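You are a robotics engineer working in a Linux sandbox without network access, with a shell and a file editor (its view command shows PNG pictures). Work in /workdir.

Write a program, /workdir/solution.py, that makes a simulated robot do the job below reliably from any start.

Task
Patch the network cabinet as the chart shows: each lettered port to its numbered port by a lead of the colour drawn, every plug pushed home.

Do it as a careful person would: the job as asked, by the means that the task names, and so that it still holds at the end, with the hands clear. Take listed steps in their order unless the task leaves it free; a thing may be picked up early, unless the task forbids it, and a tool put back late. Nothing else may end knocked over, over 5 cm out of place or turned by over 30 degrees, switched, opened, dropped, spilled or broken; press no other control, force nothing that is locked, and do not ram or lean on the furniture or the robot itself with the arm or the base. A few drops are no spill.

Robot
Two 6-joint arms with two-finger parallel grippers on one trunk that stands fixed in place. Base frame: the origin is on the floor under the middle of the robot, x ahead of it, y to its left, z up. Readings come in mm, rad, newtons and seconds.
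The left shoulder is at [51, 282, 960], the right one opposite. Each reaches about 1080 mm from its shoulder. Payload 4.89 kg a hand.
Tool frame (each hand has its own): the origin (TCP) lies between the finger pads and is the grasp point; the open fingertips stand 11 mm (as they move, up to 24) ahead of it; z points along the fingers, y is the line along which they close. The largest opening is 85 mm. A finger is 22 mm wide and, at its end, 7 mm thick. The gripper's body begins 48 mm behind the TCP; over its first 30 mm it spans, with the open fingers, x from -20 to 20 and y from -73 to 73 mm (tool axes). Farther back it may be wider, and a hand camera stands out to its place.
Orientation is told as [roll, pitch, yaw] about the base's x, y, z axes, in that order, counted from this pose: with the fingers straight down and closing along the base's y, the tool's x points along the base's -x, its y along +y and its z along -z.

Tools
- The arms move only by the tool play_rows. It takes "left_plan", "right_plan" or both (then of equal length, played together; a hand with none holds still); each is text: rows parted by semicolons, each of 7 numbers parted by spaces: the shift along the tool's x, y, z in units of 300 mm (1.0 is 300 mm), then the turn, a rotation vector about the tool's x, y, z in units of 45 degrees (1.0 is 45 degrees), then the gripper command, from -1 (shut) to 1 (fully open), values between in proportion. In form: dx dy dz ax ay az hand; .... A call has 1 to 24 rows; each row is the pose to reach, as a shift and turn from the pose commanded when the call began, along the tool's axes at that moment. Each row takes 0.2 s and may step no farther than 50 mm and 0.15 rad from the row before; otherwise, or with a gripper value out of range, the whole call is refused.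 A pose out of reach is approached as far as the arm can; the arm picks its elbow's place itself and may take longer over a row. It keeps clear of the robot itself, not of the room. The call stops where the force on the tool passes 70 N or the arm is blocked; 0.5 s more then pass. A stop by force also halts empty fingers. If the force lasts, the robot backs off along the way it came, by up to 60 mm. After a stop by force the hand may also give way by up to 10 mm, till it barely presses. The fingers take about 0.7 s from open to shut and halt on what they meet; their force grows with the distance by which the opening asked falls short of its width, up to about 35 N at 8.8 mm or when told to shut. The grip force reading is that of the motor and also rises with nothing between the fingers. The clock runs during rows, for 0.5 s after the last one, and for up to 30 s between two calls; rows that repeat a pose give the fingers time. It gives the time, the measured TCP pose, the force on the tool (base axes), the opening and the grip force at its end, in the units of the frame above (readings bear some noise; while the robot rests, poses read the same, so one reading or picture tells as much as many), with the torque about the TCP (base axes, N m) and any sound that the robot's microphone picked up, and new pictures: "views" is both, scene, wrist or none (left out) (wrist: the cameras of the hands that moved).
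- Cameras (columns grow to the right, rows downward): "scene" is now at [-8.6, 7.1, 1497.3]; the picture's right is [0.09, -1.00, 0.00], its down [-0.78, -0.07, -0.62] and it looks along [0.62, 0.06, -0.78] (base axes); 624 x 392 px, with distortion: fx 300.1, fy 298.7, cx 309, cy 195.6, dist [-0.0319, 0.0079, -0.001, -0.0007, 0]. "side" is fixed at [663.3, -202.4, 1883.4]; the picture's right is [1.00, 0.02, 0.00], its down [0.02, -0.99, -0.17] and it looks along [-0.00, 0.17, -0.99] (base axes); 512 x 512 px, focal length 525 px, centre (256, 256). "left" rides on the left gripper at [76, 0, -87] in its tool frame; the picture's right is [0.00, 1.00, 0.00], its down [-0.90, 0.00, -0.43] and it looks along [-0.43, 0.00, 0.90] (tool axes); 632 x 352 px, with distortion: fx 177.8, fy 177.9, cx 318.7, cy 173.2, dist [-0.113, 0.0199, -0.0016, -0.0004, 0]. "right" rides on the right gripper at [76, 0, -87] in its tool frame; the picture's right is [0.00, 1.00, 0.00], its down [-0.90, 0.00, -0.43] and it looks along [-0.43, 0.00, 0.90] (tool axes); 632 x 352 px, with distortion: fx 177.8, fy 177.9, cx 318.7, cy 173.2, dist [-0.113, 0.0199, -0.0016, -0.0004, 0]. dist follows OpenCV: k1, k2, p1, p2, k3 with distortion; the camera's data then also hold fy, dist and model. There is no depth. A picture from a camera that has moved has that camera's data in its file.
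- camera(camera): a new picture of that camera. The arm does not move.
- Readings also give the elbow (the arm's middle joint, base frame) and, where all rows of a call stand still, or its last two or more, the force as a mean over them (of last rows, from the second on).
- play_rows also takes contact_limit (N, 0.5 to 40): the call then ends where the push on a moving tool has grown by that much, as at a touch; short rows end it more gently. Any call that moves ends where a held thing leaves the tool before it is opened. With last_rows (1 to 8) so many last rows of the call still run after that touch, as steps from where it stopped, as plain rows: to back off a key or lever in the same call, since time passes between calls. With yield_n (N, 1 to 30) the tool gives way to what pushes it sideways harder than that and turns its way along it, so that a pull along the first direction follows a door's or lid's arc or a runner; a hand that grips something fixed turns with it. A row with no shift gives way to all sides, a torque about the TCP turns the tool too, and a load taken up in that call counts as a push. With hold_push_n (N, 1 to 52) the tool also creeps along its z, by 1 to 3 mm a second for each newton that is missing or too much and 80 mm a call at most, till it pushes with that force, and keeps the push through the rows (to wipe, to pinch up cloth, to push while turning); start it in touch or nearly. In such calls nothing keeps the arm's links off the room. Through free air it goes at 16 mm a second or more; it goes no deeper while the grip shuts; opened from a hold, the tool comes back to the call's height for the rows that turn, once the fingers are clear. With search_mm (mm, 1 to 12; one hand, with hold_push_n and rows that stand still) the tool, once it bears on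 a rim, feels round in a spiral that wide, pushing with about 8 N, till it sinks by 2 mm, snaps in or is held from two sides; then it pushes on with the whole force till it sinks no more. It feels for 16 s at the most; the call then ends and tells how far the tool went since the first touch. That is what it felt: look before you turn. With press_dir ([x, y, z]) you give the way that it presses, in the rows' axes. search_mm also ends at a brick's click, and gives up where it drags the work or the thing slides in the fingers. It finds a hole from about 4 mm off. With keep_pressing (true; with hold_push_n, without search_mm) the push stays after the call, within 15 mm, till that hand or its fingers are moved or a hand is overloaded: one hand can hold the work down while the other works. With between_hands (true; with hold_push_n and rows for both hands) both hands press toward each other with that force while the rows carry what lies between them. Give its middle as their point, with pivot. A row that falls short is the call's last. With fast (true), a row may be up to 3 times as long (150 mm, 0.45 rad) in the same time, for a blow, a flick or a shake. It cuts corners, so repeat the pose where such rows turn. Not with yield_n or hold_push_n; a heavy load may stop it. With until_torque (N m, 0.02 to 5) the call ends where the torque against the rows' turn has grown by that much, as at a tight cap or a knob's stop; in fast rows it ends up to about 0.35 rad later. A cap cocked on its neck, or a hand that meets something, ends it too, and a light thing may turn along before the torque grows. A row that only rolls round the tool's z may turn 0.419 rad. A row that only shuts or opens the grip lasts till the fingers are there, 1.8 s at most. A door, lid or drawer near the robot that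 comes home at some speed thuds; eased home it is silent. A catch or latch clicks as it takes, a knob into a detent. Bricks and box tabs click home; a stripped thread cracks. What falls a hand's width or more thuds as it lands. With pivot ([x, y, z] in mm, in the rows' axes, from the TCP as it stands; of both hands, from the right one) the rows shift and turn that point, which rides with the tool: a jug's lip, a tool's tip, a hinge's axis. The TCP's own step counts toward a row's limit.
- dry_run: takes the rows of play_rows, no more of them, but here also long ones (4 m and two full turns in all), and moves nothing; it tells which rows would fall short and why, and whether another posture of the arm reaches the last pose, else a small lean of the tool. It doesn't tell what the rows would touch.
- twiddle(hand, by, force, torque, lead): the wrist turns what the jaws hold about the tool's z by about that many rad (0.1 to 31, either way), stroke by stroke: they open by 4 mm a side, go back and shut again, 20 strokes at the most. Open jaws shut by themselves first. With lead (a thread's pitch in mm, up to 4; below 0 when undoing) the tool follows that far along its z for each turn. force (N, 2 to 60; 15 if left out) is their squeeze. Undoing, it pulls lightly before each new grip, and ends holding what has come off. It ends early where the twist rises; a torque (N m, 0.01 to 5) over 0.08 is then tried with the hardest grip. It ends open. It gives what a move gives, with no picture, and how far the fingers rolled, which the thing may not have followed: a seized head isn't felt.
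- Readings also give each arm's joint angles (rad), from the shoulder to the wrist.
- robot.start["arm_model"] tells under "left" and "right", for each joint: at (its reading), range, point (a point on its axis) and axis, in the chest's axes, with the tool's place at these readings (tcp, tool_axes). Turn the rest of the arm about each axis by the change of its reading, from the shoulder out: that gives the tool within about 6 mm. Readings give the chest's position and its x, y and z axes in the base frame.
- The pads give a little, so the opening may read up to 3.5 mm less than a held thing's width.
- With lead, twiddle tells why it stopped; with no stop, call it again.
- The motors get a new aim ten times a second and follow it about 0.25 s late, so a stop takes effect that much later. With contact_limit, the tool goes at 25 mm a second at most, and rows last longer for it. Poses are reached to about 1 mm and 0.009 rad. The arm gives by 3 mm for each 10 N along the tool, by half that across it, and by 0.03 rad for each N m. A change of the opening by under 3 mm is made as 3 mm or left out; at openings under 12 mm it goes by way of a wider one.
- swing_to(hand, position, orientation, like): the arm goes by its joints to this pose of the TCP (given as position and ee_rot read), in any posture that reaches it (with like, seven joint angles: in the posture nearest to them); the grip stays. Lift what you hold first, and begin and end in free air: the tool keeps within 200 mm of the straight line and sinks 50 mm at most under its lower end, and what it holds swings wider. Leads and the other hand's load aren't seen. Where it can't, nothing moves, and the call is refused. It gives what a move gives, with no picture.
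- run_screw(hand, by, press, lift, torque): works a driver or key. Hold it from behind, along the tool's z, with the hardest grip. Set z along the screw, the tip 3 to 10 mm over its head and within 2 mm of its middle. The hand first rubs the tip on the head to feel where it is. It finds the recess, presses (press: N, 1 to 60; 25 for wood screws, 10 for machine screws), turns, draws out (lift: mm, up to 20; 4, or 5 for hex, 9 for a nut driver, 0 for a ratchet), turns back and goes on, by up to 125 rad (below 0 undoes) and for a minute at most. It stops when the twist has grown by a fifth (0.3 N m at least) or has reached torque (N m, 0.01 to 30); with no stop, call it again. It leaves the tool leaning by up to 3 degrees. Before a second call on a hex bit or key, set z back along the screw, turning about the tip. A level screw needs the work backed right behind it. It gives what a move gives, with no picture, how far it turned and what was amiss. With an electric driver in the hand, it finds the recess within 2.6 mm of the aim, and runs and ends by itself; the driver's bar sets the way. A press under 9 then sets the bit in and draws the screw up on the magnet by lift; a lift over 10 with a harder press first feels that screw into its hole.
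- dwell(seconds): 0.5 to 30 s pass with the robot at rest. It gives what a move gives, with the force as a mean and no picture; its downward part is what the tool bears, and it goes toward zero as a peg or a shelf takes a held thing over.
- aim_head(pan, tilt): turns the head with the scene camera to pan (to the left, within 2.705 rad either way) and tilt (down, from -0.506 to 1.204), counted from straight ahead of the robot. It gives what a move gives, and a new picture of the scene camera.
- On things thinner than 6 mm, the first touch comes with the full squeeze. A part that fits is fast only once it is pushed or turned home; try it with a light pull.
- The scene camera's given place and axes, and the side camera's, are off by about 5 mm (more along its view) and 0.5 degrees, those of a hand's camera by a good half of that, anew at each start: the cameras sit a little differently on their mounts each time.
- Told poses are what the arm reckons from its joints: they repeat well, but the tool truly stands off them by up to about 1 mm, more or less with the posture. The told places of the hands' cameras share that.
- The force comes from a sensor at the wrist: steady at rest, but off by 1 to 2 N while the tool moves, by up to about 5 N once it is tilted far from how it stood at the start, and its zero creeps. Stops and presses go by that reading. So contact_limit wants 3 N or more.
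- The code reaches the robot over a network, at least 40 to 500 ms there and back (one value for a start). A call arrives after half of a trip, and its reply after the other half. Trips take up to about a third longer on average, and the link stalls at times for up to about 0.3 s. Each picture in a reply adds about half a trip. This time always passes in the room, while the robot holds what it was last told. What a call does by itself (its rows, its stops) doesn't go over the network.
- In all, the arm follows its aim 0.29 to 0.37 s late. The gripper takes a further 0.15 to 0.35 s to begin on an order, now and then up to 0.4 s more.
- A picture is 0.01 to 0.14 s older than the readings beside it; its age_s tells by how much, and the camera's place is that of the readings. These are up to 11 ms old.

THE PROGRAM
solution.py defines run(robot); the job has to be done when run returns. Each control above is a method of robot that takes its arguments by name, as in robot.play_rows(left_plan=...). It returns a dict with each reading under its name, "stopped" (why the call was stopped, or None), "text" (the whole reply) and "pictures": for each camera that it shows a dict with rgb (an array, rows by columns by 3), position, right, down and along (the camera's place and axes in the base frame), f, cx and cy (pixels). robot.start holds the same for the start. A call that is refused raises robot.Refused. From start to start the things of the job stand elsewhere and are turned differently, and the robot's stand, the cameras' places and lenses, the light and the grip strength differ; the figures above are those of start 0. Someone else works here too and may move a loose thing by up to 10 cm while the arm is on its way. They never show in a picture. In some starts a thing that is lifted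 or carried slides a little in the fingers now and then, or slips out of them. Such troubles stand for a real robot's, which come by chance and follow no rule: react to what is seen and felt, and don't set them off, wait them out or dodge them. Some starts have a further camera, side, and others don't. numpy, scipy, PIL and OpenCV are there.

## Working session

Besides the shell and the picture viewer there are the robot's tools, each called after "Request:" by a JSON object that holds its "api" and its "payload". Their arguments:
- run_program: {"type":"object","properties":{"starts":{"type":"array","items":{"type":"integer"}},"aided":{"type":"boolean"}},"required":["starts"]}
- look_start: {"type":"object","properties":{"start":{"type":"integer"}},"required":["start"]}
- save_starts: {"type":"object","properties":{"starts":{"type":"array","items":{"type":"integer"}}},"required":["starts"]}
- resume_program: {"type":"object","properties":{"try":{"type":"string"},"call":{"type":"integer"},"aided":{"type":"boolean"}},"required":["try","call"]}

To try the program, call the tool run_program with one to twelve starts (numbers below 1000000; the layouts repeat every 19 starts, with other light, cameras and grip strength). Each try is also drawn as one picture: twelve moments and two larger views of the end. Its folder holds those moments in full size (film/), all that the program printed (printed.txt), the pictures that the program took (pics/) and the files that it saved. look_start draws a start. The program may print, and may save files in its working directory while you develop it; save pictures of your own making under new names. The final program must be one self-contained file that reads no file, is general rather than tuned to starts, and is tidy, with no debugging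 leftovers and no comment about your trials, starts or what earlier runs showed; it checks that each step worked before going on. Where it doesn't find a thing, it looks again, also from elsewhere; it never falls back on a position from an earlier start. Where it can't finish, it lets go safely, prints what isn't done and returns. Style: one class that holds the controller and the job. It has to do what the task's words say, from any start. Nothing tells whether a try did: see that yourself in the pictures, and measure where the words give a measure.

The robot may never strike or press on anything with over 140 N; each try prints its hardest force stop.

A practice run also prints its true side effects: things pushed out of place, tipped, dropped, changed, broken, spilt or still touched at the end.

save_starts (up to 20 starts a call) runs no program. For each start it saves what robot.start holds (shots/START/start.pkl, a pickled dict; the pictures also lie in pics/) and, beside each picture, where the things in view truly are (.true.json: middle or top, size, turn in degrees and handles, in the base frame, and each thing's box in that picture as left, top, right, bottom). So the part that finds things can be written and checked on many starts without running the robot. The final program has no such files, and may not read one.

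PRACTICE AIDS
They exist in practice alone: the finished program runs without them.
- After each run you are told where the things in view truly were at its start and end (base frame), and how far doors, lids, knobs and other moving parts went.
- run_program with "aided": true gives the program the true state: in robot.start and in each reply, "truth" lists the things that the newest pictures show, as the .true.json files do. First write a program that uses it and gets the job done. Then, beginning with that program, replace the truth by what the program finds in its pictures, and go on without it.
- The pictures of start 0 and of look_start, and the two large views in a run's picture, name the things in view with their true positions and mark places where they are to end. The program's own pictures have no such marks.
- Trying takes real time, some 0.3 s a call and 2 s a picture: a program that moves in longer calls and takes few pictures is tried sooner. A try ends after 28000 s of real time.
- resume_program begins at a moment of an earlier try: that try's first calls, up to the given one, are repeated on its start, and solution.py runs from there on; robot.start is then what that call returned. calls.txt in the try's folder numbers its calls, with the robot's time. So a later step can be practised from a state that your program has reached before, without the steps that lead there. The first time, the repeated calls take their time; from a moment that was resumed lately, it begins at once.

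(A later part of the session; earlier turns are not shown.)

```bash
cd /workdir && sed -n 1,420p src/p9_job.py
```

```text
# ---------------------------------------------------------------- the controller and the job

class Patcher:
    def __init__(self, robot):
        self.robot = robot
        self.reading = robot.start
        self.arm = make_arm_model(robot.start, "right")
        self.aim = {hand: self.pose(hand) for hand in ("left", "right")}
        self.opening = {"left": WIDE, "right": WIDE}
        self.mount = np.zeros(6)
        self.cabinet = None
        self.links = []         # what the chart asks for, in the order of work
        self.filled = {}        # port: colour of the plug that is home in it
        self.loose = []         # the plugs that were last seen on the bench
        self.sites = []         # the poses in which plugs lay at first
        self.tried = []         # the places where the fingers have failed
        self.held = None        # the held plug's frame in the tool's
        self.asides = []        # how far off the fingers' middle the camera has seen held plugs

    # ------------------------------------------------------------ moving and sensing

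    def pose(self, hand="right"):
        angles = self.reading[hand + "_ee_rot"]
        return np.array(self.reading[hand + "_position"], float), turn("xyz", angles) @ TOOL_DOWN

    def force(self):
        return np.array(self.reading["right_force"], float) @ self.cabinet[1]

    def snapped(self):
        return "snap" in str(self.reading.get("heard"))

    def play(self, poses, hand="right", pressing=False, **options):
        """Play one call's rows and keep track of the commanded pose; False if they weren't finished."""
        position, axes = self.aim[hand]
        rows = [[*(p - position) @ axes / 300, *Rotation.from_matrix(axes.T @ a).as_rotvec() / (np.pi / 4),
                 self.opening[hand] / 42.5 - 1] for p, a in poses]
        plan = ";".join(" ".join(f"{value:.5f}" for value in row) for row in rows)
        self.reading = self.robot.play_rows(**{hand + "_plan": plan}, **options)
        measured, asked = self.pose(hand), poses[-1]
        if "left the tool" in str(self.reading["stopped"]):
            self.held = None
        if self.reading.get("heard") and not self.snapped(): log('  heard', self.reading["heard"])  # DEV
        if (self.reading["stopped"] or np.linalg.norm(measured[0] - asked[0]) > 20
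                or angle_between(measured, asked) > 0.2):
            log('  !! stop', str(self.reading["stopped"]).split('): ')[-1][:48], 'at', self.cabinet and in_frame(self.cabinet, measured[0]).round(), 'off', (measured[0] - asked[0]).round(), self.reading["t"])  # DEV
            self.aim[hand] = measured
            return False
        self.aim[hand] = asked if pressing else between(asked, measured, 0.4)
        return True

    def move(self, *waypoints, step=48.0, hand="right", **options):
        poses = path_rows([self.aim[hand], *waypoints], step)
        while poses:
            poses = path_rows([self.aim[hand], poses[0]], min(1.5 * step, 48.0)) + poses[1:]
            if not self.play(poses[:24], hand, **options):
                return False
            poses = poses[24:]
        return True

    def set_opening(self, width):
        self.opening["right"] = width
        self.play([self.aim["right"]])

    def look(self):
        _v = self.robot.camera(camera="right"); log('  pic', picname(), in_frame(self.cabinet, self.pose()[0]).round()); return make_view(_v["pictures"]["right"], self.mount)  # DEV
        return make_view(self.robot.camera(camera="right")["pictures"]["right"], self.mount)

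    def reaches(self, *poses, bend=0.2):
        """Whether the arm reaches all the poses with its elbow still bent so far."""
        solutions = (solve_arm(self.arm, self.arm.at, *pose) for pose in poses)
        return all(joints is not None and joints[ELBOW] >= bend for joints in solutions)

    def within_reach(self, pose, bend=0.35):
        """The pose, eased as far as reach demands."""
        easier = (eased(pose, amount) for amount in np.arange(0, 1.6, 0.075))
        return next((other for other in easier if self.reaches(other, bend=bend)), pose)

    def height(self, pose):
        return pose[0][2] - self.cabinet[0][2]

    def lifted(self, pose, height):
        return raised(pose, max(height - self.height(pose), 0))

    def route(self, start, end):
        """Waypoints within reach from one pose to another."""
        count = len(path_rows([start, end], 40)) // 3 + 2
        return [self.within_reach(between(start, end, share)) for share in np.linspace(0, 1, count)]

    def travel(self, target):
        """Go to a pose, by way of a height that is clear of the cabinet and its loops."""
        over = [self.lifted(pose, 200) for pose in (self.aim["right"], target)]
        way = [self.lifted(self.aim["right"], 130), *self.route(*over), self.lifted(target, 130), target]
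        return self.move(*way)

    def look_at(self, spot, heading=None, distance=300.0):
        """A picture of a spot of the bench, in the cabinet's frame, from as steeply as the arm allows."""
        point = in_base(self.cabinet, [*spot[:2], 0])
        for lean in np.arange(0, 0.9, 0.1):
            axes = tool_axes(heading_of(point - RIGHT_BASE) if heading is None else heading, lean)
            pose = self.lifted((point - axes @ (CAMERA_SEAT + distance * np.array([-0.14, 0, 1])), axes), 170)
            if heading is not None or self.reaches(pose, bend=0.5):
                break
        self.opening["right"] = WIDE
        self.travel(self.within_reach(pose))
        return self.look()

    def withdraw(self):
        """Take the right hand up and out of the head's view of the bench."""
        self.opening["right"] = WIDE
        self.travel((np.array([480.0, -380.0, self.cabinet[0][2] + 400]), tool_axes(0.3)))

    # ------------------------------------------------------------ the chart and the cabinet

    def learn_chart(self):
        """Park the left arm out of the way, and read the chart till two pictures agree."""
        readings = [read_chart(make_view(self.robot.start["pictures"]["scene"]))]
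        position, axes = self.pose("left")
        self.move((np.r_[position[:2], 1250], axes), hand="left")
        for park in ([340, 430, 1380], [420, 420, 1350], [280, 520, 1380]):
            self.move((np.array(park, float), axes), hand="left")
            for pan, tilt in ((0.6, 0.75), (0.8, 0.65), (0.45, 0.6), (0.2, 0.8), (-0.4, 0.7)):
                chart = read_chart(make_view(self.robot.aim_head(pan=pan, tilt=tilt)["pictures"]["scene"]))
                log('chart', picname('scene'), park, pan, chart is not None, readings[0] is not None)  # DEV
                if chart and chart in readings:
                    return chart
                readings.append(chart)
        return next(filter(None, readings), None)

    def facing(self):
        return heading_of(self.cabinet[1][:, 0])

    def open_ports(self):
        return [port for port in range(len(PORTS)) if port not in self.filled]

    def face_views(self, rough, ports):
        """Four pictures of some ports, from the front and from both sides."""
        along, height = np.mean(PORTS[ports, 1]), 60 if self.filled else 0
        views = []
        self.opening["right"] = WIDE
        for camera, skew, lean in (([-150, 0, 190], 0, 0.1), ([-170, -70, 135], 0.5, 0.55),
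                                   ([-170, 0, 125], 0, 0.6), ([-170, 70, 135], -0.5, 0.55)):
            axes = tool_axes(heading_of(rough[1][:, 0]) + skew, lean)
            pose = in_base(rough, np.add(camera, [0, along, height])) - axes @ CAMERA_SEAT, axes
            self.move(pose) if views else self.travel(pose)
            views.append(self.look())
        return views

    def measure_cabinet(self, rough):
        """Refine a rough frame of the cabinet from its open ports; False if they aren't there."""
        ports = self.open_ports()
        fit = fit_cabinet(self.face_views(rough, ports), rough, ports, self.mount, 0.2 if self.links else 4.0)
        log('cabinet', fit and (in_frame(self.cabinet, fit[0][0]), round(heading_of(fit[0][1][:, 0]) - self.facing(), 3), fit[1][:3]))  # DEV
        if fit:
            self.cabinet, self.mount = fit
            dump('cab.pkl', fit)  # DEV
        return bool(fit)

    def locate_cabinet(self, views=()):
        """Find the cabinet in the given pictures, else in new ones from the head, and measure it."""
        bench = self.cabinet[0][2] if self.cabinet else USUAL_BENCH_HEIGHT
        for pan, tilt in ((0.1, 0.85), (0.4, 0.8), (-0.3, 0.8), (0.0, 0.6), (0.0, 1.0)):
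            found = views and find_cabinet(views, bench)
            if found:
                rough = found[0], turn("z", found[1])
                self.cabinet = self.cabinet or rough
                if self.measure_cabinet(rough):
                    return True
            if self.cabinet:
                self.withdraw()
            views = [make_view(self.robot.aim_head(pan=pan, tilt=tilt)["pictures"]["scene"])]
        return False

    def seated_plug(self, port):
        return in_base(self.cabinet, PORTS[port] + [HOME_DEPTH - NOSE[1, 0], 0, 0]), self.cabinet[1]

    def shows_plug(self, view, port):
        top = in_base(self.seated_plug(port), grid([-8, -2, 4], [-3, 3], [BOOT[1, 2]]))
        return sample(view.masks[self.filled[port]], project(view, top)).mean() > 0.5

    def check_cabinet(self, view):
        """Measure the cabinet anew if a picture doesn't show it where it was."""
        ports = self.open_ports()
        frame, agreeing = track_cabinet(view, self.cabinet, ports)
        slide = np.abs(in_frame(self.cabinet, in_base(frame, PORTS[ports])) - PORTS[ports]).max(0)
        plugs = sum(self.shows_plug(view, port) for port in self.filled)
        log('  track', agreeing, 'of', len(ports), 'plugs', plugs, slide[:2])  # DEV
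        lost = agreeing + plugs < 0.5 * len(PORTS)
        if lost or slide[0] > 3.5 or slide[1] > 2.2:
            if not self.measure_cabinet(self.cabinet) and lost:
                self.locate_cabinet()

    # ------------------------------------------------------------ finding plugs

    def local(self, plug):
        return in_frame(self.cabinet, plug.pose[0])

    def plugs_in(self, view, colour):
        """The loose plugs of a colour in a picture, leaving out those that are home in a port."""
        seated = [PORTS[port] + [[-34, -6, -5], [0, 6, 5]] for port in self.filled if self.filled[port] == colour]
        return [plug for plug in find_plugs(view, self.cabinet, colour)
                if not behind(view, self.cabinet, plug.pose[0], seated)]

    def all_plugs_in(self, view):
        return [plug for colour in range(len(COLOURS)) for plug in self.plugs_in(view, colour)]

    def survey(self, colours):
        """Look over the bench till it has shown a lead for each of the colours."""
        seen, needed = [], 2 * np.bincount(colours, minlength=len(COLOURS))
        for count, spot in enumerate(SURVEY_SPOTS):
            seen += self.all_plugs_in(self.look_at(spot))
            self.loose = confirmed(seen)
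            if count >= 4 and all(sum(plug.colour == colour for plug in self.loose) >= number
                                  for colour, number in enumerate(needed)):
                break
        log('survey', count + 1, np.bincount([p.colour for p in self.loose], minlength=4), sorted((p.colour, *self.local(p)[:2].round().astype(int).tolist()) for p in self.loose))  # DEV

    def look_beside(self, link, back, beside):
        """A picture of the bench in front of the cabinet, on the free side of a link's lower port."""
        return self.look_at((back, PORTS[link.lower, 1] + beside * link.side), self.facing(), 270.0)

    def inspect(self, link):
        """Bring the cabinet and the plugs round a link's landing zone up to date."""
        views = [self.look_beside(link, -100, beside) for beside in (150, 50)]
        self.check_cabinet(views[1])
        seen = confirmed([plug for view in views for plug in self.all_plugs_in(view)])
        self.loose = distinct([plug for plug in self.loose if not in_zone(self.local(plug), link, 30)
                               and all(np.linalg.norm(plug.pose[0] - new.pose[0]) > 25 for new in seen)] + seen)

    def tries_near(self, point, within):
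        return sum(np.linalg.norm(point - place) < within for place in self.tried)

    def waiting(self):
        return [link for link in self.links if link.lower not in self.filled and link.upper not in self.filled]

    def ranked_plugs(self, link):
        """The loose plugs of a link's colour, the best to use for it first."""
        def cost(plug):
            grip = self.grasp(plug)
            return (leeway(self.local(plug), links) + (grip.cost if grip else 3.0)
                    + self.tries_near(plug.pose[0], 25))

        links = [link] + [other for other in self.waiting() if other is not link]
        return sorted((plug for plug in self.loose if plug.colour == link.colour), key=cost)

    def best_end(self, plug, side):
        """Look at a plug's lead and choose the end to lift it by, with the other end on that side."""
        def cost(end):
            grip = next(self.grips(end), None)
            log('  cand', self.local(end)[:2].round(), round(end.score, 2), 'side', end.side, grip and (grip.direct, round(grip.cost, 2), round(crowding([view], end.pose, grip), 2)), end is nearest or end is nearest.mate)  # DEV
            return ((8 * crowding([view], end.pose, grip) + 2 * grip.cost if grip else 8) + 4 * (1 - end.score)
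                    + 3 * (end.side == -side) + 5 * (end is not nearest and end is not nearest.mate)
                    + 1.5 * self.tries_near(end.pose[0], 25))

        place, axes = plug.pose
        view = self.look_at(in_frame(self.cabinet, place - 70 * axes[:, 0]))
        found = [end for end in self.plugs_in(view, plug.colour) if np.linalg.norm(end.pose[0] - place) < 140]
        self.loose = found + [other for other in self.loose
                              if other.colour != plug.colour or np.linalg.norm(other.pose[0] - place) > 135]
        for end in found:
            others = [other for other in found if other is not end]
            arrivals, end.side = follow_cable(view, self.cabinet, end.colour, end.pose, others)
            end.mate = others[np.argmax(arrivals)] if others else None
        nearest = min(found, key=lambda end: np.linalg.norm(end.pose[0] - place) - 50 * end.score, default=None)
        return min(found, key=cost, default=None)

    def mate_in(self, view, link, port):
        """The plug in a picture at the other end of the lead that runs to a port."""
        plugs = [plug for plug in self.plugs_in(view, link.colour)
                 if np.linalg.norm(self.local(plug) - PORTS[port]) < 380]
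        arrivals, _ = follow_cable(view, self.cabinet, link.colour, self.seated_plug(port), plugs)
        costs = [min(-arrival, 30) + np.linalg.norm(plug.pose[0] - link.landed) / 10 + 20 * (1 - plug.score)
                 + 40 * any(same_plug(plug, other) for other in self.loose) for plug, arrival in zip(plugs, arrivals)]
        log('  mates', [(self.local(p)[:2].round().tolist(), round(heading_of(self.cabinet[1].T @ p.pose[1][:, 0]), 2), round(p.score, 2), round(max(a, -99), 1), round(c)) for p, a, c in zip(plugs, arrivals, costs) if c < 70])  # DEV
        return plugs[np.argmin(costs)] if plugs and min(costs) < 48 else None

    def find_mate(self, link, port):
        for count, spot in enumerate(((-100, 70), (-100, 190), (-190, 120), (-60, -30), (0, 180), (-170, -60))):
            view = self.look_beside(link, *spot)
            if count == 0:
                self.check_cabinet(view)
            mate = self.mate_in(view, link, port)
            if mate:
                return mate
        return None

    def mate_is_clear(self, view, link):
        """Whether the other plug of the held lead has come to lie on the free side, within reach."""
        for plug in self.plugs_in(view, link.colour):
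            x, y, _ = self.local(plug)
            grip = x < -15 and 55 < (y - PORTS[link.lower, 1]) * link.side < 240 and self.grasp(plug)
            if plug.score > .6 and abs(y - PORTS[link.lower, 1]) > 12: log('  landed', round(x), round((y - PORTS[link.lower, 1]) * link.side), round(heading_of(self.cabinet[1].T @ plug.pose[1][:, 0]), 2), round(plug.score, 2), grip and round(crowding([view], plug.pose, grip), 2))  # DEV
            if (grip and crowding([view], plug.pose, grip) < 0.1
                    and not any(same_plug(plug, other) for other in self.loose)):
                link.landed = plug.pose[0]
                return True
        return False

    # ------------------------------------------------------------ gripping

    def grasp(self, plug, along=GRIP_PLACES[0]):
        """The best grip so far along a plug, or None.  In a direct grip, it can go into a port."""
        heading, pitch = heading_of(plug.pose[1][:, 0]), np.arcsin(plug.pose[1][2, 0])
        ways = grid(np.arange(-0.5, 0.6, 0.25), np.arange(-0.75, 0.8, 0.075), np.arange(-0.3, 0.4, 0.1))
        skews, leans, rolls = abs(ways[:, 0]), ways[:, 1] - pitch, abs(ways[:, 2])
        direct = (skews < 0.1) & (rolls < 0.11) & (leans > -0.03) & (leans < 0.4)
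        costs = skews + 0.7 * abs(leans - 0.15) + 3 * rolls + 0.6 * ~direct
        middle = in_base(plug.pose, [along, 0, 0])
        middle = middle + UP * max(self.cabinet[0][2] + 6 - middle[2], 0)
        for i in np.argsort(costs):
            skew, lean, roll = ways[i]
            axes = tool_axes(heading + skew, lean, roll)
            sag = 11 * abs(np.sin(lean)) + 14 * abs(np.sin(roll))
            pose = middle - axes[:, 2] * (FINGERTIP + (sag - 5.3) / -axes[2, 2]), axes
            above = nudged(pose, [0, 0, -60])
            if (gap_to_cabinet(self.cabinet, np.vstack([hand_points(pose), hand_points(above)])) > 5
                    and self.reaches(pose, above)):
                return SimpleNamespace(pose=pose, along=along, skew=skew, opening=SNUG + 22 * abs(skew),
                                       cost=costs[i], direct=direct[i] and along == GRIP_PLACES[0])
        return None

    def grips(self, plug):
        return filter(None, (self.grasp(plug, along) for along in GRIP_PLACES))

    def examine(self, plug):
        """Look at a plug from beside and from over it.  Gives it with its exact pose, and the pictures."""
        def exposure(pose):
            x, y, _ = in_frame(self.cabinet, pose[0])
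            return x - 0.5 * abs(y) + 0.1 * self.height(pose)

        grip = next(self.grips(plug), None)
        if not grip:
            return None, []
        above = nudged(grip.pose, [0, 0, -60])
        sides = [nudged(above, [0, side, back]) for side in (-80, 80) for back in (-25, -70)]
        sides = [side for side in sides if gap_to_cabinet(self.cabinet, hand_points(side)) > 15 and self.reaches(side)]
        self.opening["right"] = SNUG + 5
        self.travel(min(sides, key=exposure, default=nudged(above, [0, 0, -40])))
        views = [self.look()]
        self.move(above, contact_limit=10)
        views.append(self.look())
        seen = [other for view in views for other in self.plugs_in(view, plug.colour) if same_plug(plug, other, 22)]
        if not seen:
            log('  not there')  # DEV
            return None, views
        close = min(seen, key=lambda other: np.linalg.norm(other.pose[0] - plug.pose[0]) - 300 * other.weight)
        close.pose, misfit = fit_plug(views, plug.colour, close.pose, [5, 5, 3, 0.3, 0.2, 0.3])
        log('  fit', self.local(close).round(1), Rotation.from_matrix(self.cabinet[1].T @ close.pose[1]).as_euler('xyz'), round(misfit, 2))  # DEV
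        if self.height(close.pose) < 8.5 and abs(close.pose[1][2, 0]) < 0.09:
            close.pose = (np.r_[close.pose[0][:2], self.cabinet[0][2] + 6],
                          turn("z", heading_of(close.pose[1][:, 0])))
        return close, views

    def take(self, plug):
        """Grip a plug where the fingers have room.  True if it is held so that it can go into a port."""
        def cost(grip):
            return (10 * crowding(views, close.pose, grip) + grip.cost + 0.2 * GRIP_PLACES.index(grip.along)
                    + (not grip.direct) + 1.5 * self.tries_near(in_base(close.pose, [grip.along, 0, 0]), 4))

        close, views = self.examine(plug)
        grip = close and min(self.grips(close), key=cost, default=None)
        if not grip:
            self.tried.append(plug.pose[0])
            return False
        self.opening["right"] = grip.opening
        self.move(nudged(grip.pose, [0, 0, -25]), step=20, contact_limit=10)
        self.move(grip.pose, step=5, contact_limit=6)
        self.set_opening(0)
        tool, width = self.pose(), self.reading["right_gripper_width"]
        place, nose = in_frame(tool, close.pose[0]), close.pose[1][:, 0] @ tool[1]
        self.held = place * [1, 0, 1], turn("y", -np.arctan2(nose[2], nose[0]))
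        short = in_frame(tool, grip.pose[0])[2]
        log('  grip', width, 'along', grip.along, 'skew', grip.skew, place.round(1), round(nose[2], 2), grip.direct, 'short', round(short, 1), 'crowd', round(crowding(views, close.pose, grip), 2))  # DEV
        if not self.holding() or short > 6 or width > grip.opening - 2:
            self.tried.append(in_base(close.pose, [grip.along, 0, 0]))
            self.let_go()
        return self.holding() and grip.direct and 13 < width < 15 and short < 3.5

    def holding(self):
        return self.held is not None and self.reading["right_gripper_width"] > 1

    def held_pose(self):
        tool = self.pose()
        return in_base(tool, self.held[0]), tool[1] @ self.held[1]

    def grip_has_kept(self, view, colour):
        """Whether a picture shows the held plug as it was gripped, neither slid nor tipped."""
        expected = self.held_pose()
        found, misfit = fit_plug([view], colour, expected, [3, 1, 0.01, 0.001, 0.2, 0.001])
        ahead, aside, _ = in_frame(expected, found[0])
        tilt = found[1][:, 0] @ expected[1][:, 2]
        log('  inhand', np.array([ahead, aside]), 'tilt', round(tilt, 3), round(misfit, 2))  # DEV
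        self.asides.append(aside)
        return abs(ahead) < 3.5 and abs(tilt) < 0.16

    def let_go(self):
        """Open round the held plug and draw the fingers away from it."""
        self.held = None
        self.set_opening(max(24, self.reading["right_gripper_width"] + 6))
        self.move(nudged(self.aim["right"], [0, 0, -40]), step=15)

    # ------------------------------------------------------------ carrying and laying leads

    def holding_at(self, frame, place):
        """The tool pose that has the held plug's boot at a place of a frame, along its axes."""
        axes = frame[1] @ self.held[1].T
        return in_base(frame, place) - axes @ self.held[0], axes

    def gently(self, *waypoints):
        """Move with the held plug; False if it catches or is lost."""
        return self.move(*waypoints, step=25, contact_limit=8) and self.holding()

    def carry(self, frame, *places):
        return self.holding() and self.gently(*(self.within_reach(self.holding_at(frame, place), 0.2)
                                                for place in places))

    def lift_lead(self):
        """Lift the held lead till it hangs free, stepping away from the cabinet where it catches."""
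        for _ in range(4):
```

```bash
cd /workdir && sed -n '421,$p' src/p9_job.py; cat dev.py src/dev.py 2>/dev/null
```

```text
            start = self.aim["right"]
            if self.gently(*self.route(self.lifted(start, 150), self.lifted(start, CARRY_HEIGHT))):
                return True
            if not self.holding():
                break
            position, axes = self.aim["right"]
            outward = (position - in_base(self.cabinet, [80, 0, 0])) * [1, 1, 0]
            self.move((position + 40 * outward / np.linalg.norm(outward), axes), step=15, contact_limit=15)
        return False

    def bring_lead(self, site):
        """Bring the held lead over a site on the bench, and lower it with its other plug beside it."""
        for _ in range(2):
            if self.holding() and self.lift_lead():
                self.move(*self.route(self.aim["right"], self.holding_at(site, LAYING_PATH[0])), step=30)
                if self.carry(site, *LAYING_PATH[1:]):
                    return True
        return False

    def put_down(self):
        """Lower the held plug straight down till it rests on something, and let go."""
        if self.holding():
            self.move(raised(self.aim["right"], min(FINGERTIP + 4 - self.height(self.aim["right"]), 0)),
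                      step=10, contact_limit=5)
        self.let_go()

    def lay_lead(self, plug, site):
        """Lay the held lead on a site with its plugs apart, and note where it lies."""
        if self.bring_lead(site):
            self.carry(site, [0, -30 * plug.side, 25])
        self.leave_lead(plug)

    def leave_lead(self, plug):
        if self.holding():
            place, axes = self.held_pose()
            plug.pose = np.r_[place[:2], self.cabinet[0][2] + 6], turn("z", heading_of(axes[:, 0]))
        self.loose += [plug, SimpleNamespace(**{**vars(plug), "pose": nudged(plug.pose, [0, 60 * plug.side, 0])})]
        self.put_down()

    def pick_up(self, plug):
        """Take a loose lead by a plug.  True if that is held so that it can go into a port."""
        ready = self.take(plug)
        if self.holding():
            self.loose = [other for other in self.loose if other is not plug and other is not plug.mate]
        return ready

    def parking_site(self, plug):
        """The roomiest place where a lead lay before and that no link's landing zone covers, or None."""
        def room(site):
            lead = in_base(site, grid(np.linspace(-160, 25, 8), [-30 * plug.side, 40 * plug.side], [0]))
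            ends = in_frame(self.cabinet, lead[-4:])
            if (any(in_zone(end, link, 10) for end in ends for link in self.waiting())
                    or gap_to_cabinet(self.cabinet, lead) < 20
                    or self.holding() and gap_to_cabinet(self.cabinet, hand_points(
                        self.holding_at(site, [0, -30 * plug.side, 0]))) < 8):
                return 0
            grip = self.grasp(SimpleNamespace(pose=site))
            return (min(np.linalg.norm(lead[:, None] - taken, axis=2).min(), 60) * bool(grip and grip.direct)
                    - np.linalg.norm(site[0] - RIGHT_BASE) / 100)

        taken = np.vstack([in_base(other.pose, grid(np.linspace(-160, 25, 12), [0], [0]))
                           for other in self.loose if other is not plug and other is not plug.mate]
                          + [in_base(self.cabinet, PORTS[port] + grid([-120, -80, -40], [0], [-30]))
                             for port in self.filled] + [RIGHT_BASE])
        site = max(self.sites, key=room)
        return raised(site, -self.height(site)) if room(site) > 15 else None

    def clear_zone(self, link):
        """Move the leads that lie in a link's landing zone away, all but the one that it will use."""
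        for _ in range(3):
            self.inspect(link)
            own = self.ranked_plugs(link)[:2]
            blocking = [plug for plug in self.loose if in_zone(self.local(plug), link)
                        and all(plug is not other for other in own) and self.tries_near(plug.pose[0], 25) < 2]
            log('  zone', [(p.colour, *self.local(p)[:2].round().tolist()) for p in blocking])  # DEV
            plug = blocking and self.best_end(blocking[0], 0)
            site = plug and self.parking_site(plug)
            if not site:
                return
            log('PARK', COLOURS[plug.colour], in_frame(self.cabinet, site[0]).round(), self.reading["t"])  # DEV
            self.pick_up(plug)
            if self.holding():
                self.lay_lead(plug, self.parking_site(plug) or raised(plug.pose, -self.height(plug.pose)))

    # ------------------------------------------------------------ plugging in

    def port_pose(self, port, shift):
        """The tool pose that has the held plug's tip at a port's mouth, plus a shift."""
        return self.holding_at(self.cabinet, PORTS[port] + shift - [NOSE[1, 0], 0, 0])

    def tip_offset(self, port):
        return in_frame(self.cabinet, in_base(self.held_pose(), [NOSE[1, 0], 0, 0])) - PORTS[port]

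    def push(self, port, shift, rest):
        """Push the held plug on in small steps, giving way sideways.  True once it snaps home."""
        shift = np.array(shift, float)
        _l = []  # DEV
        for _ in range(30):
            self.move(self.port_pose(port, shift), step=3, pressing=True)
            if not self.holding():
                return self.snapped()
            force, tip = self.force() - rest, self.tip_offset(port)
            _l.append(f'{tip[0]:.0f}:{-force[0]:.0f}')  # DEV
            on_rim = -force[0] > 10 and tip[0] < 3
            if self.snapped() or on_rim or -force[0] > 32 or tip[0] > HOME_DEPTH + 6:
                break
            shift += [np.interp(-force[0], [3, 12], [3.0, 1.5]), *np.clip(0.15 * force[1:], -0.5, 0.5)]
        log('  push', ' '.join(_l), tip.round(1), force.round(), self.snapped())  # DEV
        return self.snapped()

    def plug_in(self, port):
        """Put the held plug, which is just in front of a port, home in it; else draw it back."""
        aside = -np.clip(np.median(self.asides[-5:]), -2.5, 2.5)
        if self.move(self.port_pose(port, [-6, aside, 0]), step=8, contact_limit=10) and self.holding():
            rest = self.force()
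            if self.push(port, [-2, aside, 0], rest):
                return True
            if self.holding() and -4 < self.tip_offset(port)[0] < 4:
                self.move(self.port_pose(port, [-2, aside, 0]))
                self.play([self.aim["right"]] * 2, hold_push_n=10, search_mm=5, press_dir=self.held[1][:, 0].tolist())
                self.aim["right"] = self.pose()
                log('  search', self.holding() and self.tip_offset(port).round(1), self.reading.get("heard"))  # DEV
                if self.snapped() or (self.holding() and self.tip_offset(port)[0] > 3
                                      and self.push(port, self.tip_offset(port), rest)):
                    return True
        if self.holding():
            self.move(self.port_pose(port, self.tip_offset(port) * [0, 1, 1] - [25, 0, 0]), step=5)
        return False

    def seat(self, port, colour):
        """Plug the held plug in, and let go of it if it went home."""
        if not self.plug_in(port):
            return False
        self.filled[port] = colour
        if self.holding():
            self.move(self.port_pose(port, self.tip_offset(port)))
        self.let_go()
        return True

    # ------------------------------------------------------------ the job

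    def beside(self, link, back, distance):
        """A site on the bench that faces the cabinet, so far to the free side of a link's lower port."""
        edge = max([PORTS[link.lower, 1] * link.side] + [PORTS[port, 1] * link.side - PITCH for port in self.filled])
        return in_base(self.cabinet, [back, (edge + distance) * link.side, 0]), self.cabinet[1]

    def choose_plug(self, link):
        for attempt in range(5):
            if attempt == 3 or not self.ranked_plugs(link):
                self.survey([other.colour for other in self.waiting()])
            ranked = self.ranked_plugs(link)
            plug = ranked and self.best_end(ranked[0], link.side)
            if plug or not ranked:
                return plug
        return None

    def start_lead(self, link, attempt):
        """One go at putting a lead's first plug into the lower port."""
        self.clear_zone(link)
        plug = self.choose_plug(link)
        ready = plug and self.pick_up(plug)
        if not self.holding():
            return
        if not ready or plug.side != link.side:
            log('  stage', plug.side)  # DEV
            self.lay_lead(plug, self.beside(link, -75, 100 if plug.side == link.side else 125))
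            return
        site = self.beside(link, -55, (75, 75, 55, 95)[attempt % 4])
        link.landed = in_base(site, [0, 35 * link.side, 0])
        if (self.bring_lead(site) and self.carry(site, [5, 0, PORTS[link.lower, 2]])
                and self.carry(self.cabinet, PORTS[link.lower] - [47, 0, 0])):
            view = self.look()
            kept, clear = self.grip_has_kept(view, link.colour), self.mate_is_clear(view, link)
            if (kept or attempt > 2) and (clear or attempt > 4) and self.seat(link.lower, link.colour):
                return
            if clear:
                self.carry(site, [0, -25 * link.side, 25])
            elif self.carry(site, [5, 0, PORTS[link.lower, 2]]):
                self.lay_lead(plug, self.beside(link, -60, 100))
                return
        self.leave_lead(plug)

    def finish_lead(self, link, attempt):
        """One go at putting the free plug of a half patched lead into its port."""
        done, port = (link.lower, link.upper) if link.lower in self.filled else (link.upper, link.lower)
        plug = self.find_mate(link, done)
        ready = plug and self.take(plug)
        if not self.holding():
            return
        if (self.gently(self.within_reach(self.lifted(self.aim["right"], 150))) and ready
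                and self.carry(self.cabinet, [*PORTS[port, :2] - [70, 0], 145], PORTS[port] - [47, 0, 0])
                and (self.grip_has_kept(self.look(), link.colour) or attempt > 2) and self.seat(port, link.colour)):
            return
        site = self.beside(link, -70, (110, 85, 135)[attempt % 3])
        link.landed = site[0]
        if self.holding():
            self.gently(self.within_reach(self.lifted(self.aim["right"], 160)))
            self.carry(site, [0, 0, 140], [0, 0, 30])
        self.put_down()

    def is_done(self, link):
        return link.lower in self.filled and link.upper in self.filled

    def patch(self, link):
        for attempt in range(8):
            if any(link is other for other in self.waiting()):
                log('LOWER', link.lower, COLOURS[link.colour], link.side, self.reading["t"])  # DEV
                self.start_lead(link, attempt)
        for attempt in range(8):
            if (link.lower in self.filled) != (link.upper in self.filled):
                log('UPPER', link.upper, self.reading["t"])  # DEV
                self.finish_lead(link, attempt)

    def check_plugs(self):
        """Strike out the ports that the pictures show to be open after all."""
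        views = self.face_views(self.cabinet, list(self.filled))
        gaping = [spot_ports(view, self.cabinet, list(self.filled), 3) for view in views]
        log('check', [sum(self.shows_plug(v, p) for v in views) for p in sorted(self.filled)], [list(g) for g in gaping])  # DEV
        for port in list(self.filled):
            if (sum(port in spots for spots in gaping) > 1
                    and sum(self.shows_plug(view, port) for view in views) < len(views) - 1):
                del self.filled[port]

    def work(self):
        chart = self.learn_chart()
        if not chart:
            print("Not done: the chart could not be read.")
            return
        pictures = self.robot.start["pictures"]
        if not self.locate_cabinet([make_view(pictures[name]) for name in ("scene", "right", "left")]):
            print("Not done: the cabinet could not be found.")
            return
        self.robot.aim_head(pan=0.0, tilt=0.85)  # DEV
        self.survey([colour for _, _, colour in chart])
        self.sites = [plug.pose for plug in self.loose]
        self.links = plan_links(chart, [(plug.colour, self.local(plug)) for plug in self.loose])
        log('plan', [(l.lower, l.side) for l in self.links])  # DEV
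        for _ in range(2):
            for link in self.links:
                self.patch(link)
                if not self.is_done(link): break  # DEV
            if self.filled:
                self.check_plugs()
            break  # DEV
            if all(map(self.is_done, self.links)):
                break
        self.withdraw()
        for link in self.links:
            if not self.is_done(link):
                print(f"Not done: {LETTERS[link.upper - 8]} to {link.lower + 1} ({COLOURS[link.colour]}).")
        print(len(self.filled), self.reading["t"])  # DEV


def run(robot):
    Patcher(robot).work()
import pickle
np.set_printoptions(precision=2,suppress=True,linewidth=250,legacy='1.25')
_L=[]; _N={}
def log(*a):
    if not _L: _L.append(open('log.txt','w'))
    print(*a,file=_L[0],flush=True)
def dump(f,x): pickle.dump(x,open(f,'wb'))
def picname(c='right'):
    _N[c]=_N.get(c,0)+1; return f'#{_N[c]}'
```

```bash
cd /workdir && cat src/p5_plugs.py src/p4_ports.py; cat ev.sh lg.sh sm.py pm.py t14.py; ls runs runs/* | head -60
```

```text
# ---------------------------------------------------------------- plugs and cables

def behind(view, cabinet, points, boxes=(SWITCH_BOX, PANEL_BOX)):
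    """Which points are hidden by boxes of the cabinet's frame."""
    eye, points = in_frame(cabinet, view.position), in_frame(cabinet, points)
    hidden = np.zeros(points.shape[:-1], bool)
    for box in boxes:
        shares = np.array([(side - eye) / (points - eye + 1e-9) for side in box + [[-3], [3]]])
        hidden |= shares.min(0).max(-1) < np.minimum(shares.max(0).min(-1), 1)
    return hidden


def find_plugs(view, cabinet, colour):
    """The plugs of a colour that lie on the bench in a picture: a thick boot with a pale nose."""
    level = cabinet[0][2] + PLUG_BOX[1, 2]
    steps = np.arange(-330, 331, 2.0)
    floor = grid(view.position[0] + steps, view.position[1] + steps, [level + 2])
    mask, coloured = view.masks[colour], view.masks.max(0)
    thick = sample(mask, project(view, floor)) * ~behind(view, cabinet, floor)
    thick = cv2.GaussianBlur(thick.reshape(len(steps), -1), (0, 0), 2.0)
    headings = np.radians(np.arange(0, 360, 10.0))
    parts = (grid([-9, -3, 3, 8], [-4, 0, 4], [3]), grid([16, 19, 22], [-2.5, 2.5], [4]),
             grid([-16, -20], [0], [1]), grid([-14, -4, 6, 16, 26], [-15, 15], [2]))
    plugs = []
    for column, row in peaks(thick, 7, 0.5).astype(int)[:40]:
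        origins = floor[row * len(steps) + column] + grid(*[np.arange(-6, 7, 2.0)] * 2, [-2])
        boot, nose, relief, beside = (project(view, placed(part, origins, headings)) for part in parts)
        score = (sample(mask, boot).mean(-1) ** 2 * sample(view.pale * (1 - mask), nose).mean(-1) ** 0.5
                 * (0.5 + 0.5 * sample(mask, relief).mean(-1)) * (1 - sample(coloured, beside).mean(-1) ** 1.5))
        i, j = np.unravel_index(score.argmax(), score.shape)
        if score[i, j] > 0.35:
            plugs.append(SimpleNamespace(
                colour=colour, pose=(origins[i], turn("z", headings[j])), view=view, score=score[i, j],
                weight=score[i, j] * (view.position[2] - level) / np.sum((origins[i] - view.position) ** 2)))
    return distinct(plugs)


def distinct(plugs):
    """The plugs without repeats, each as it was best seen."""
    kept = []
    for plug in sorted(plugs, key=lambda plug: -plug.weight):
        if all(np.linalg.norm(other.pose[0] - plug.pose[0]) > 13 for other in kept):
            kept.append(plug)
    return kept


def same_plug(one, other, within=10.0):
    return (one.colour == other.colour and np.linalg.norm(one.pose[0] - other.pose[0]) < within
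            and one.pose[1][:, 0] @ other.pose[1][:, 0] > 0.85)


def confirmed(plugs):
    """Those of the plugs that lie at the same place in two pictures."""
    return distinct([plug for plug in plugs
                     if any(other.view is not plug.view and same_plug(plug, other) for other in plugs)])


def outside(view, pose, points, pixels):
    """How far each pixel lies outside the outline of a convex part of a plug."""
    outline = project(view, in_base(pose, points))
    outline = outline[cv2.convexHull(outline.astype(np.float32), returnPoints=False)[:, 0]]
    edges = np.roll(outline, -1, 0) - outline
    normals = edges[:, ::-1] * [1, -1] / (np.linalg.norm(edges, axis=1, keepdims=True) + 1e-9)
    return (pixels @ normals.T - (outline * normals).sum(1)).max(1)


def plug_layers(view, pose, pixels, blur):
    """How much of each pixel the parts of a plug and their tops cover."""
    boot, nose = corners(BOOT), corners(NOSE)
    parts = [[RELIEF], [boot, boot[1::2]], [nose, nose[1::2]]]
    distances = abs(in_frame(pose, view.position)[0] - np.array([2 * BOOT[0, 0], 0, 2 * BOOT[1, 0]]))
    layers = np.empty((0, len(pixels)))
    for i in np.argsort(-distances):
        covers = [0.5 - 0.5 * np.tanh(outside(view, pose, points, pixels) / blur) for points in parts[i]]
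        layers = np.vstack([layers * (1 - covers[0]), covers])
    return layers.T


def plug_window(view, colour, pose, margin):
    """The pixels round a plug, the pairs of them that are compared, and their colour steps."""
    outline = project(view, in_base(pose, corners(PLUG_BOX)))
    size = view.pale.shape[::-1]
    low = np.clip(outline.min(0) - margin, 0, size).astype(int)
    high = np.clip(outline.max(0) + margin + 1, 0, size).astype(int)
    pixels = grid(np.arange(low[0], high[0]), np.arange(low[1], high[1]), [0])[:, :2].astype(int)
    foreign = cv2.dilate(np.delete(view.masks, colour, 0).max(0), np.ones((3, 3)))
    pixels = pixels[(outside(view, pose, corners(PLUG_BOX), pixels) < margin)
                    & (foreign[pixels[:, 1], pixels[:, 0]] < 0.6)]
    index = np.full(np.add(size, 2), -1)
    index[tuple(pixels.T)] = np.arange(len(pixels))
    pairs = np.vstack([np.c_[np.arange(len(pixels)), index[tuple((pixels + step).T)]] for step in ((2, 0), (0, 2))])
    pairs = pairs[pairs[:, 1] >= 0]
    rgb = view.rgb[pixels[:, 1], pixels[:, 0]]
    steps = rgb[pairs[:, 0]] - rgb[pairs[:, 1]]
    return view, pixels, pairs, steps / np.sqrt(np.sum(steps ** 2) / (steps.size + 1) + 1)


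def fit_plug(views, colour, pose, freedom):
    """The pose, within about freedom of the given one, whose edges best fit the pictures."""
    def misses(x):
        parts = [x[:6] / np.array(freedom), x[6:]]
        for view, pixels, pairs, steps in windows:
            layers = plug_layers(view, nudged(pose, x), pixels, np.exp(x[6]))
            edges = layers[pairs[:, 0]] - layers[pairs[:, 1]]
            paints = np.linalg.solve(edges.T @ edges + 1e-2 * np.eye(edges.shape[1]), edges.T @ steps)
            parts.append((steps - edges @ paints).ravel())
        return np.concatenate(parts)

    x = np.r_[np.zeros(6), 0.7]
    for margin in (5, 2):
        windows = [plug_window(view, colour, nudged(pose, x), margin) for view in views]
        fit = least_squares(misses, x, loss="soft_l1", x_scale=[1, 1, 1, 0.05, 0.05, 0.05, 0.3], max_nfev=12, ftol=1e-4)
        x = fit.x
    return nudged(pose, x), np.mean(fit.fun[7:] ** 2) if len(fit.fun) > 100 else 1.0


def crowding(views, pose, grip):
    """The share of the fingers' places beside a plug that cables or other plugs take up."""
    across = grip.opening / 2 + np.arange(0.5, 9, 2)
    fingers = grid(np.linspace(-12, 12, 13), np.r_[-across, across], [1])
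    places = in_base(nudged(pose, [grip.along, 0, 0, 0, 0, grip.skew]), fingers)
    taken = np.ones(len(places))
    for view in views:
        pixels = project(view, places)
        other = outside(view, pose, corners(PLUG_BOX), pixels) > 1.0
        taken = np.minimum(taken, sample(cv2.dilate(view.masks.max(0), np.ones((2, 2))), pixels) * other)
    return taken.mean()


def follow_cable(view, cabinet, colour, start, ends):
    """Follow a cable from the plug at start.

    Gives how smoothly it runs on into each of the plugs in ends (0 is perfect, less is worse), and
    the side of the plug (1 left, -1 right) that it curls back on.
    """
    level = cabinet[0][2] + 4

    def tail(pose):
        near, far = on_level(view, project(view, in_base(pose, [[-14, 0, 0], [-24, 0, 0]])), level)
        return far, heading_of(far - near)

    tint = view.tints[colour]
    ridge = ramp(tint - cv2.medianBlur((tint * 100 + 128).astype(np.uint8), 31) / 100 + 1.28, 0.04, 0.25)
    ridge = ridge * ramp(view.masks[colour] - np.delete(view.masks, colour, 0).max(0), -0.5, -0.1)
    place, first = tail(start)
    places, angles, scores = place[None], np.array([first]), np.zeros(1)
    tails = [tail(plug.pose) for plug in ends]
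    arrivals = np.full(len(ends), -np.inf)
    bends = np.array([-0.45, -0.25, -0.1, 0, 0.1, 0.25, 0.45])
    for step in range(95):
        angles = (angles[:, None] + bends).ravel()
        places = np.repeat(places, len(bends), 0) + 4 * np.c_[np.cos(angles), np.sin(angles), 0 * angles]
        seen = np.where(behind(view, cabinet, places), 0.3, sample(ridge, project(view, places), 0.5))
        scores = (scores[:, None] - 3 * bends ** 2).ravel() + seen - 1
        order = np.argsort(-scores)
        cells = np.round(np.c_[places[:, :2] / 2.5, angles / 0.2]).astype(np.int64) @ [1 << 32, 1 << 16, 1]
        keep = order[np.sort(np.unique(cells[order], return_index=True)[1])[:1500]]
        places, angles, scores = places[keep], angles[keep], scores[keep]
        if step == 55:
            side = np.sign(first - angles[0])
        if step >= 55:
            for i, (place, angle) in enumerate(tails):
                miss = np.sum((places - place) ** 2, 1) / 16 + 4 * wrap(angles - angle - np.pi) ** 2
                arrivals[i] = max(arrivals[i], np.max(scores - miss))
    return arrivals, side



def spot_ports(view, cabinet, ports, reach):
    """Those of the open ports that show within reach of their places, as {port: pixel}."""
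    along, up = np.arange(-12, 12.1, 0.5), np.arange(-9, 9.1, 0.5)
    throat = -np.outer(ramp(abs(along), 7.4, 5.4), ramp(abs(up), 5.6, 3.6)).astype(np.float32)
    shifts = np.arange(-reach, reach + 0.1, 0.5)
    patch = grid([0], np.arange(-12 - reach, 12.1 + reach, 0.5), np.arange(-9 - reach, 9.1 + reach, 0.5))
    found = {}
    for row in filter(None, ([port for port in ports if port // 8 == tier] for tier in (0, 1))):
        patches = sample(view.rgb[..., 2], project(view, in_base(cabinet, PORTS[row, None] + patch)))
        matches = np.array([cv2.matchTemplate(p.reshape(len(along) + len(shifts) - 1, -1), throat,
                                              cv2.TM_CCOEFF_NORMED) for p in patches])
        together = ndimage.maximum_filter(ramp(matches, 0.5, 0.8), (1, 7, 7)).sum(0)
        common = np.unravel_index(cv2.blur(together, (7, 7)).argmax(), together.shape)
        near = np.hypot(*(np.indices(together.shape) - np.reshape(common, (2, 1, 1)))) < 9
        for port, match in zip(row, matches):
            i, j = np.unravel_index((match * near).argmax(), match.shape)
            if match[i, j] > 0.75 and 0 < min(i, j) and max(i, j) < len(shifts) - 1:
                fine = [(c - a) / (4 * (2 * b - a - c) + 1e-6)
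                        for a, b, c in (match[i - 1:i + 2, j], match[i, j - 1:j + 2])]
                spot = PORTS[port] + [0, shifts[i] + fine[0], shifts[j] + fine[1]]
                found[port] = project(view, in_base(cabinet, spot))
    return found


def port_misses(view, cabinet, spots):
    return project(view, in_base(cabinet, PORTS[list(spots)])) - np.reshape(list(spots.values()), (-1, 2))


def fit_cabinet(views, rough, ports, mount, doubt):
    """The cabinet's exact frame and the hand camera's true seat, from the open ports; or None.

    The bench's height and the camera's seat may change by about doubt.
    """
    def frame(x):
        return x[:3], turn("z", x[3])

    def misses(x):
        return np.vstack([port_misses(seated(view, x[4:]), frame(x), spots) for view, spots in zip(views, seen)])

    def residuals(x):
        return np.r_[misses(x).ravel() / 0.3, (x[4:] - mount) / np.repeat([1, 0.00125], 3) / doubt,
                     (x[2] - rough[0][2]) / (2.5 * doubt), (x[3] - heading) / 0.1]

    heading = heading_of(rough[1][:, 0])
    best, most = None, 0.5 * len(ports) * len(views)
    for along in (0, -10, 10, -20, 20, -30, 30):
        x = np.r_[in_base(rough, [0, along, 0]), heading, mount]
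        for reach in (14, 6, 3):
            seen = [spot_ports(seated(view, x[4:]), frame(x), ports, reach) for view in views]
            x = least_squares(residuals, x, loss="soft_l1", max_nfev=25,
                              x_scale=np.r_[1, 1, 1, 0.005, 1, 1, 1, [0.005] * 3]).x
        matched = np.sum(np.linalg.norm(misses(x), axis=1) < 1)
        ends_seen = all(any(port in spots for spots in seen) for port in {0, 7} & set(ports))
        if matched > most and ends_seen:
            best, most = (frame(x), x[4:]), matched
    return best


def track_cabinet(view, cabinet, ports):
    """The cabinet's frame after a small slide on the bench, and how many open ports agree with it."""
    def slid(x):
        return nudged(cabinet, [x[0], x[1], 0, 0, 0, x[2] / 150])

    spots = spot_ports(view, cabinet, ports, 12)
    fit = least_squares(lambda x: np.r_[port_misses(view, slid(x), spots).ravel() / 0.5, x / [4, 4, 2]],
                        np.zeros(3), loss="soft_l1")
    return slid(fit.x), np.sum(np.linalg.norm(port_misses(view, slid(fit.x), spots), axis=1) < 1.5)

#!/bin/bash
# compact events: ev.sh run start
grep -E "^(LOWER|UPPER|PARK|  grip|  landed|  fit|  !!|  stage|  not|  inhand|  search|  heard|cabinet|survey|  turn)" /workdir/runs/$1_start$2/log.txt | sed -E 's/the force on the tool changed by as much as was/F/; s/ +/ /g; s/\[ /[/g; s/\. /.0 /g; s/\.0([] ])/\1/g; s/ along / a/; s/ skew 0 / /; s/ short / sh/; s/ crowd / c/; s/ off \[.*//; s/\[[-0-9. ]*\] (-?[0-9.]+) (True|False)/l\1 \2/; s/True/T/; s/False/F/; s/^survey.*/V/; s/^cabinet.*/C/; s/ stop / /' | awk '/!! /{n++; if(n>2) next} !/!! /{n=0} /^(LOWER|UPPER|PARK)/{printf "\n"} {printf "%s;", $0}' | cut -c1-${W:-260}; echo
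#!/bin/bash
# lg.sh run start [pattern-to-drop]
grep -v "${3:-^chart}" /workdir/runs/$1_start$2/log.txt | sed "s/the force on the tool changed by as much as was/F/; s/  */ /g" | cut -c1-${W:-170}
# one-line-per-run summary
import sys,glob,re
for d in sorted(glob.glob(f'runs/{sys.argv[1]}_start*'),key=lambda d:int(d.split('start')[1])):
    try: L=open(d+'/log.txt').read().split('\n')
    except: continue
    seq=[]
    for l in L:
        if l.startswith('LOWER'): seq.append(' L'+l.split()[1])
        elif l.startswith('PARK'): seq.append('P')
        elif l.startswith('  stage'): seq.append('g')
        elif l.startswith('UPPER'): seq.append('u')
        elif '!! stop' in l and 'sank' not in l: seq.append('D' if 'left the tool' in l else 'X' if 'passed its limit' in l else '!' if 'force on the tool' in l else 'R')
        elif 'search' in l: seq.append('s')
        elif 'not there' in l: seq.append('?')
        elif l.startswith('survey'): seq.append('V')
        elif l.startswith('cabinet'): seq.append('C')
        elif 'heard' in l: seq.append('h')
    F=[max(float(x.split(':')[1]) for x in l.split('[')[0].split()[1:]) for l in L if l.startswith('  push') and ':' in l]
    print(d.split('start')[1],''.join(seq),'Fmax',max(F,default=0),open(d+'/printed.txt').read().strip().replace('\n',' ')[-60:])
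# pm.py cols scale run:n,n,n run:n ... -> /tmp/m.png (n = '#n' of the log, right camera)
import sys,glob; from mont import mont
fs=[]
for a in sys.argv[3:]:
    r,ns=a.split(':'); d=glob.glob('runs/'+r.replace('_','_start'))[0]; L=sorted(glob.glob(d+'/pics/*right.png'),key=lambda f:int(f.split('/')[-1].split('_')[0]))
    fs+=[L[int(n)] for n in ns.split(',')]
mont(fs,'/tmp/m.png',int(sys.argv[1]),float(sys.argv[2]))
from devsol import *; from dl import *
import devsol,time
devsol.log=lambda *a:None
R=pickle.load(open('fit.pkl','rb')); ALL=pickle.load(open('plugs.pkl','rb'))
for s in S:
    st=pickle.load(open(f'shots/{s%19}/start.pkl','rb')); j=Patcher(SimpleNamespace(start=st)); j.cabinet,j.mount=R[s]
    for p in ALL[s]:
        if p.colour==RED and j.local(p)[1]<0 and p.score>.5 and j.local(p)[0]<320:
            out=f'{s} {j.local(p)[:2].round()}'; t=time.time()
            for a in GRIP_PLACES:
                g=j.grasp(p,a)
                if g:
                    h=heading_of(p.pose[1][:,0])+g.skew; z=g.pose[1][:,2]@turn('z',h)
                    out+=f' | {a:.0f}: s{g.skew:.2f} l{np.arctan2(z[0],-z[2]):.2f} r{np.arcsin(z[1]):.1f}'
                else: out+=f' | {a:.0f}: -'
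            print(out,f'{time.time()-t:.0f}s')
runs:
002_start0
003_start0
004_start0
005_start0
005_start19
005_start38
006_start20
006_start21
006_start22
006_start24
006_start26
006_start28
006_start29
006_start30
006_start31
006_start32
006_start33
006_start34
007_start22
007_start26
007_start33
007_start34
008_start20
008_start22
008_start24
008_start26
008_start28
008_start33
009_start20
009_start22
009_start24
009_start28
009_start30
009_start31
009_start33
009_start34
010_start20
010_start21
010_start22
010_start23
010_start25
010_start27
010_start28
010_start31
010_start34
010_start35
010_start36
010_start37

runs/002_start0:
calls.txt
film.png
printed.txt
solution.py

runs/003_start0:
calls.txt
film.png
printed.txt
```

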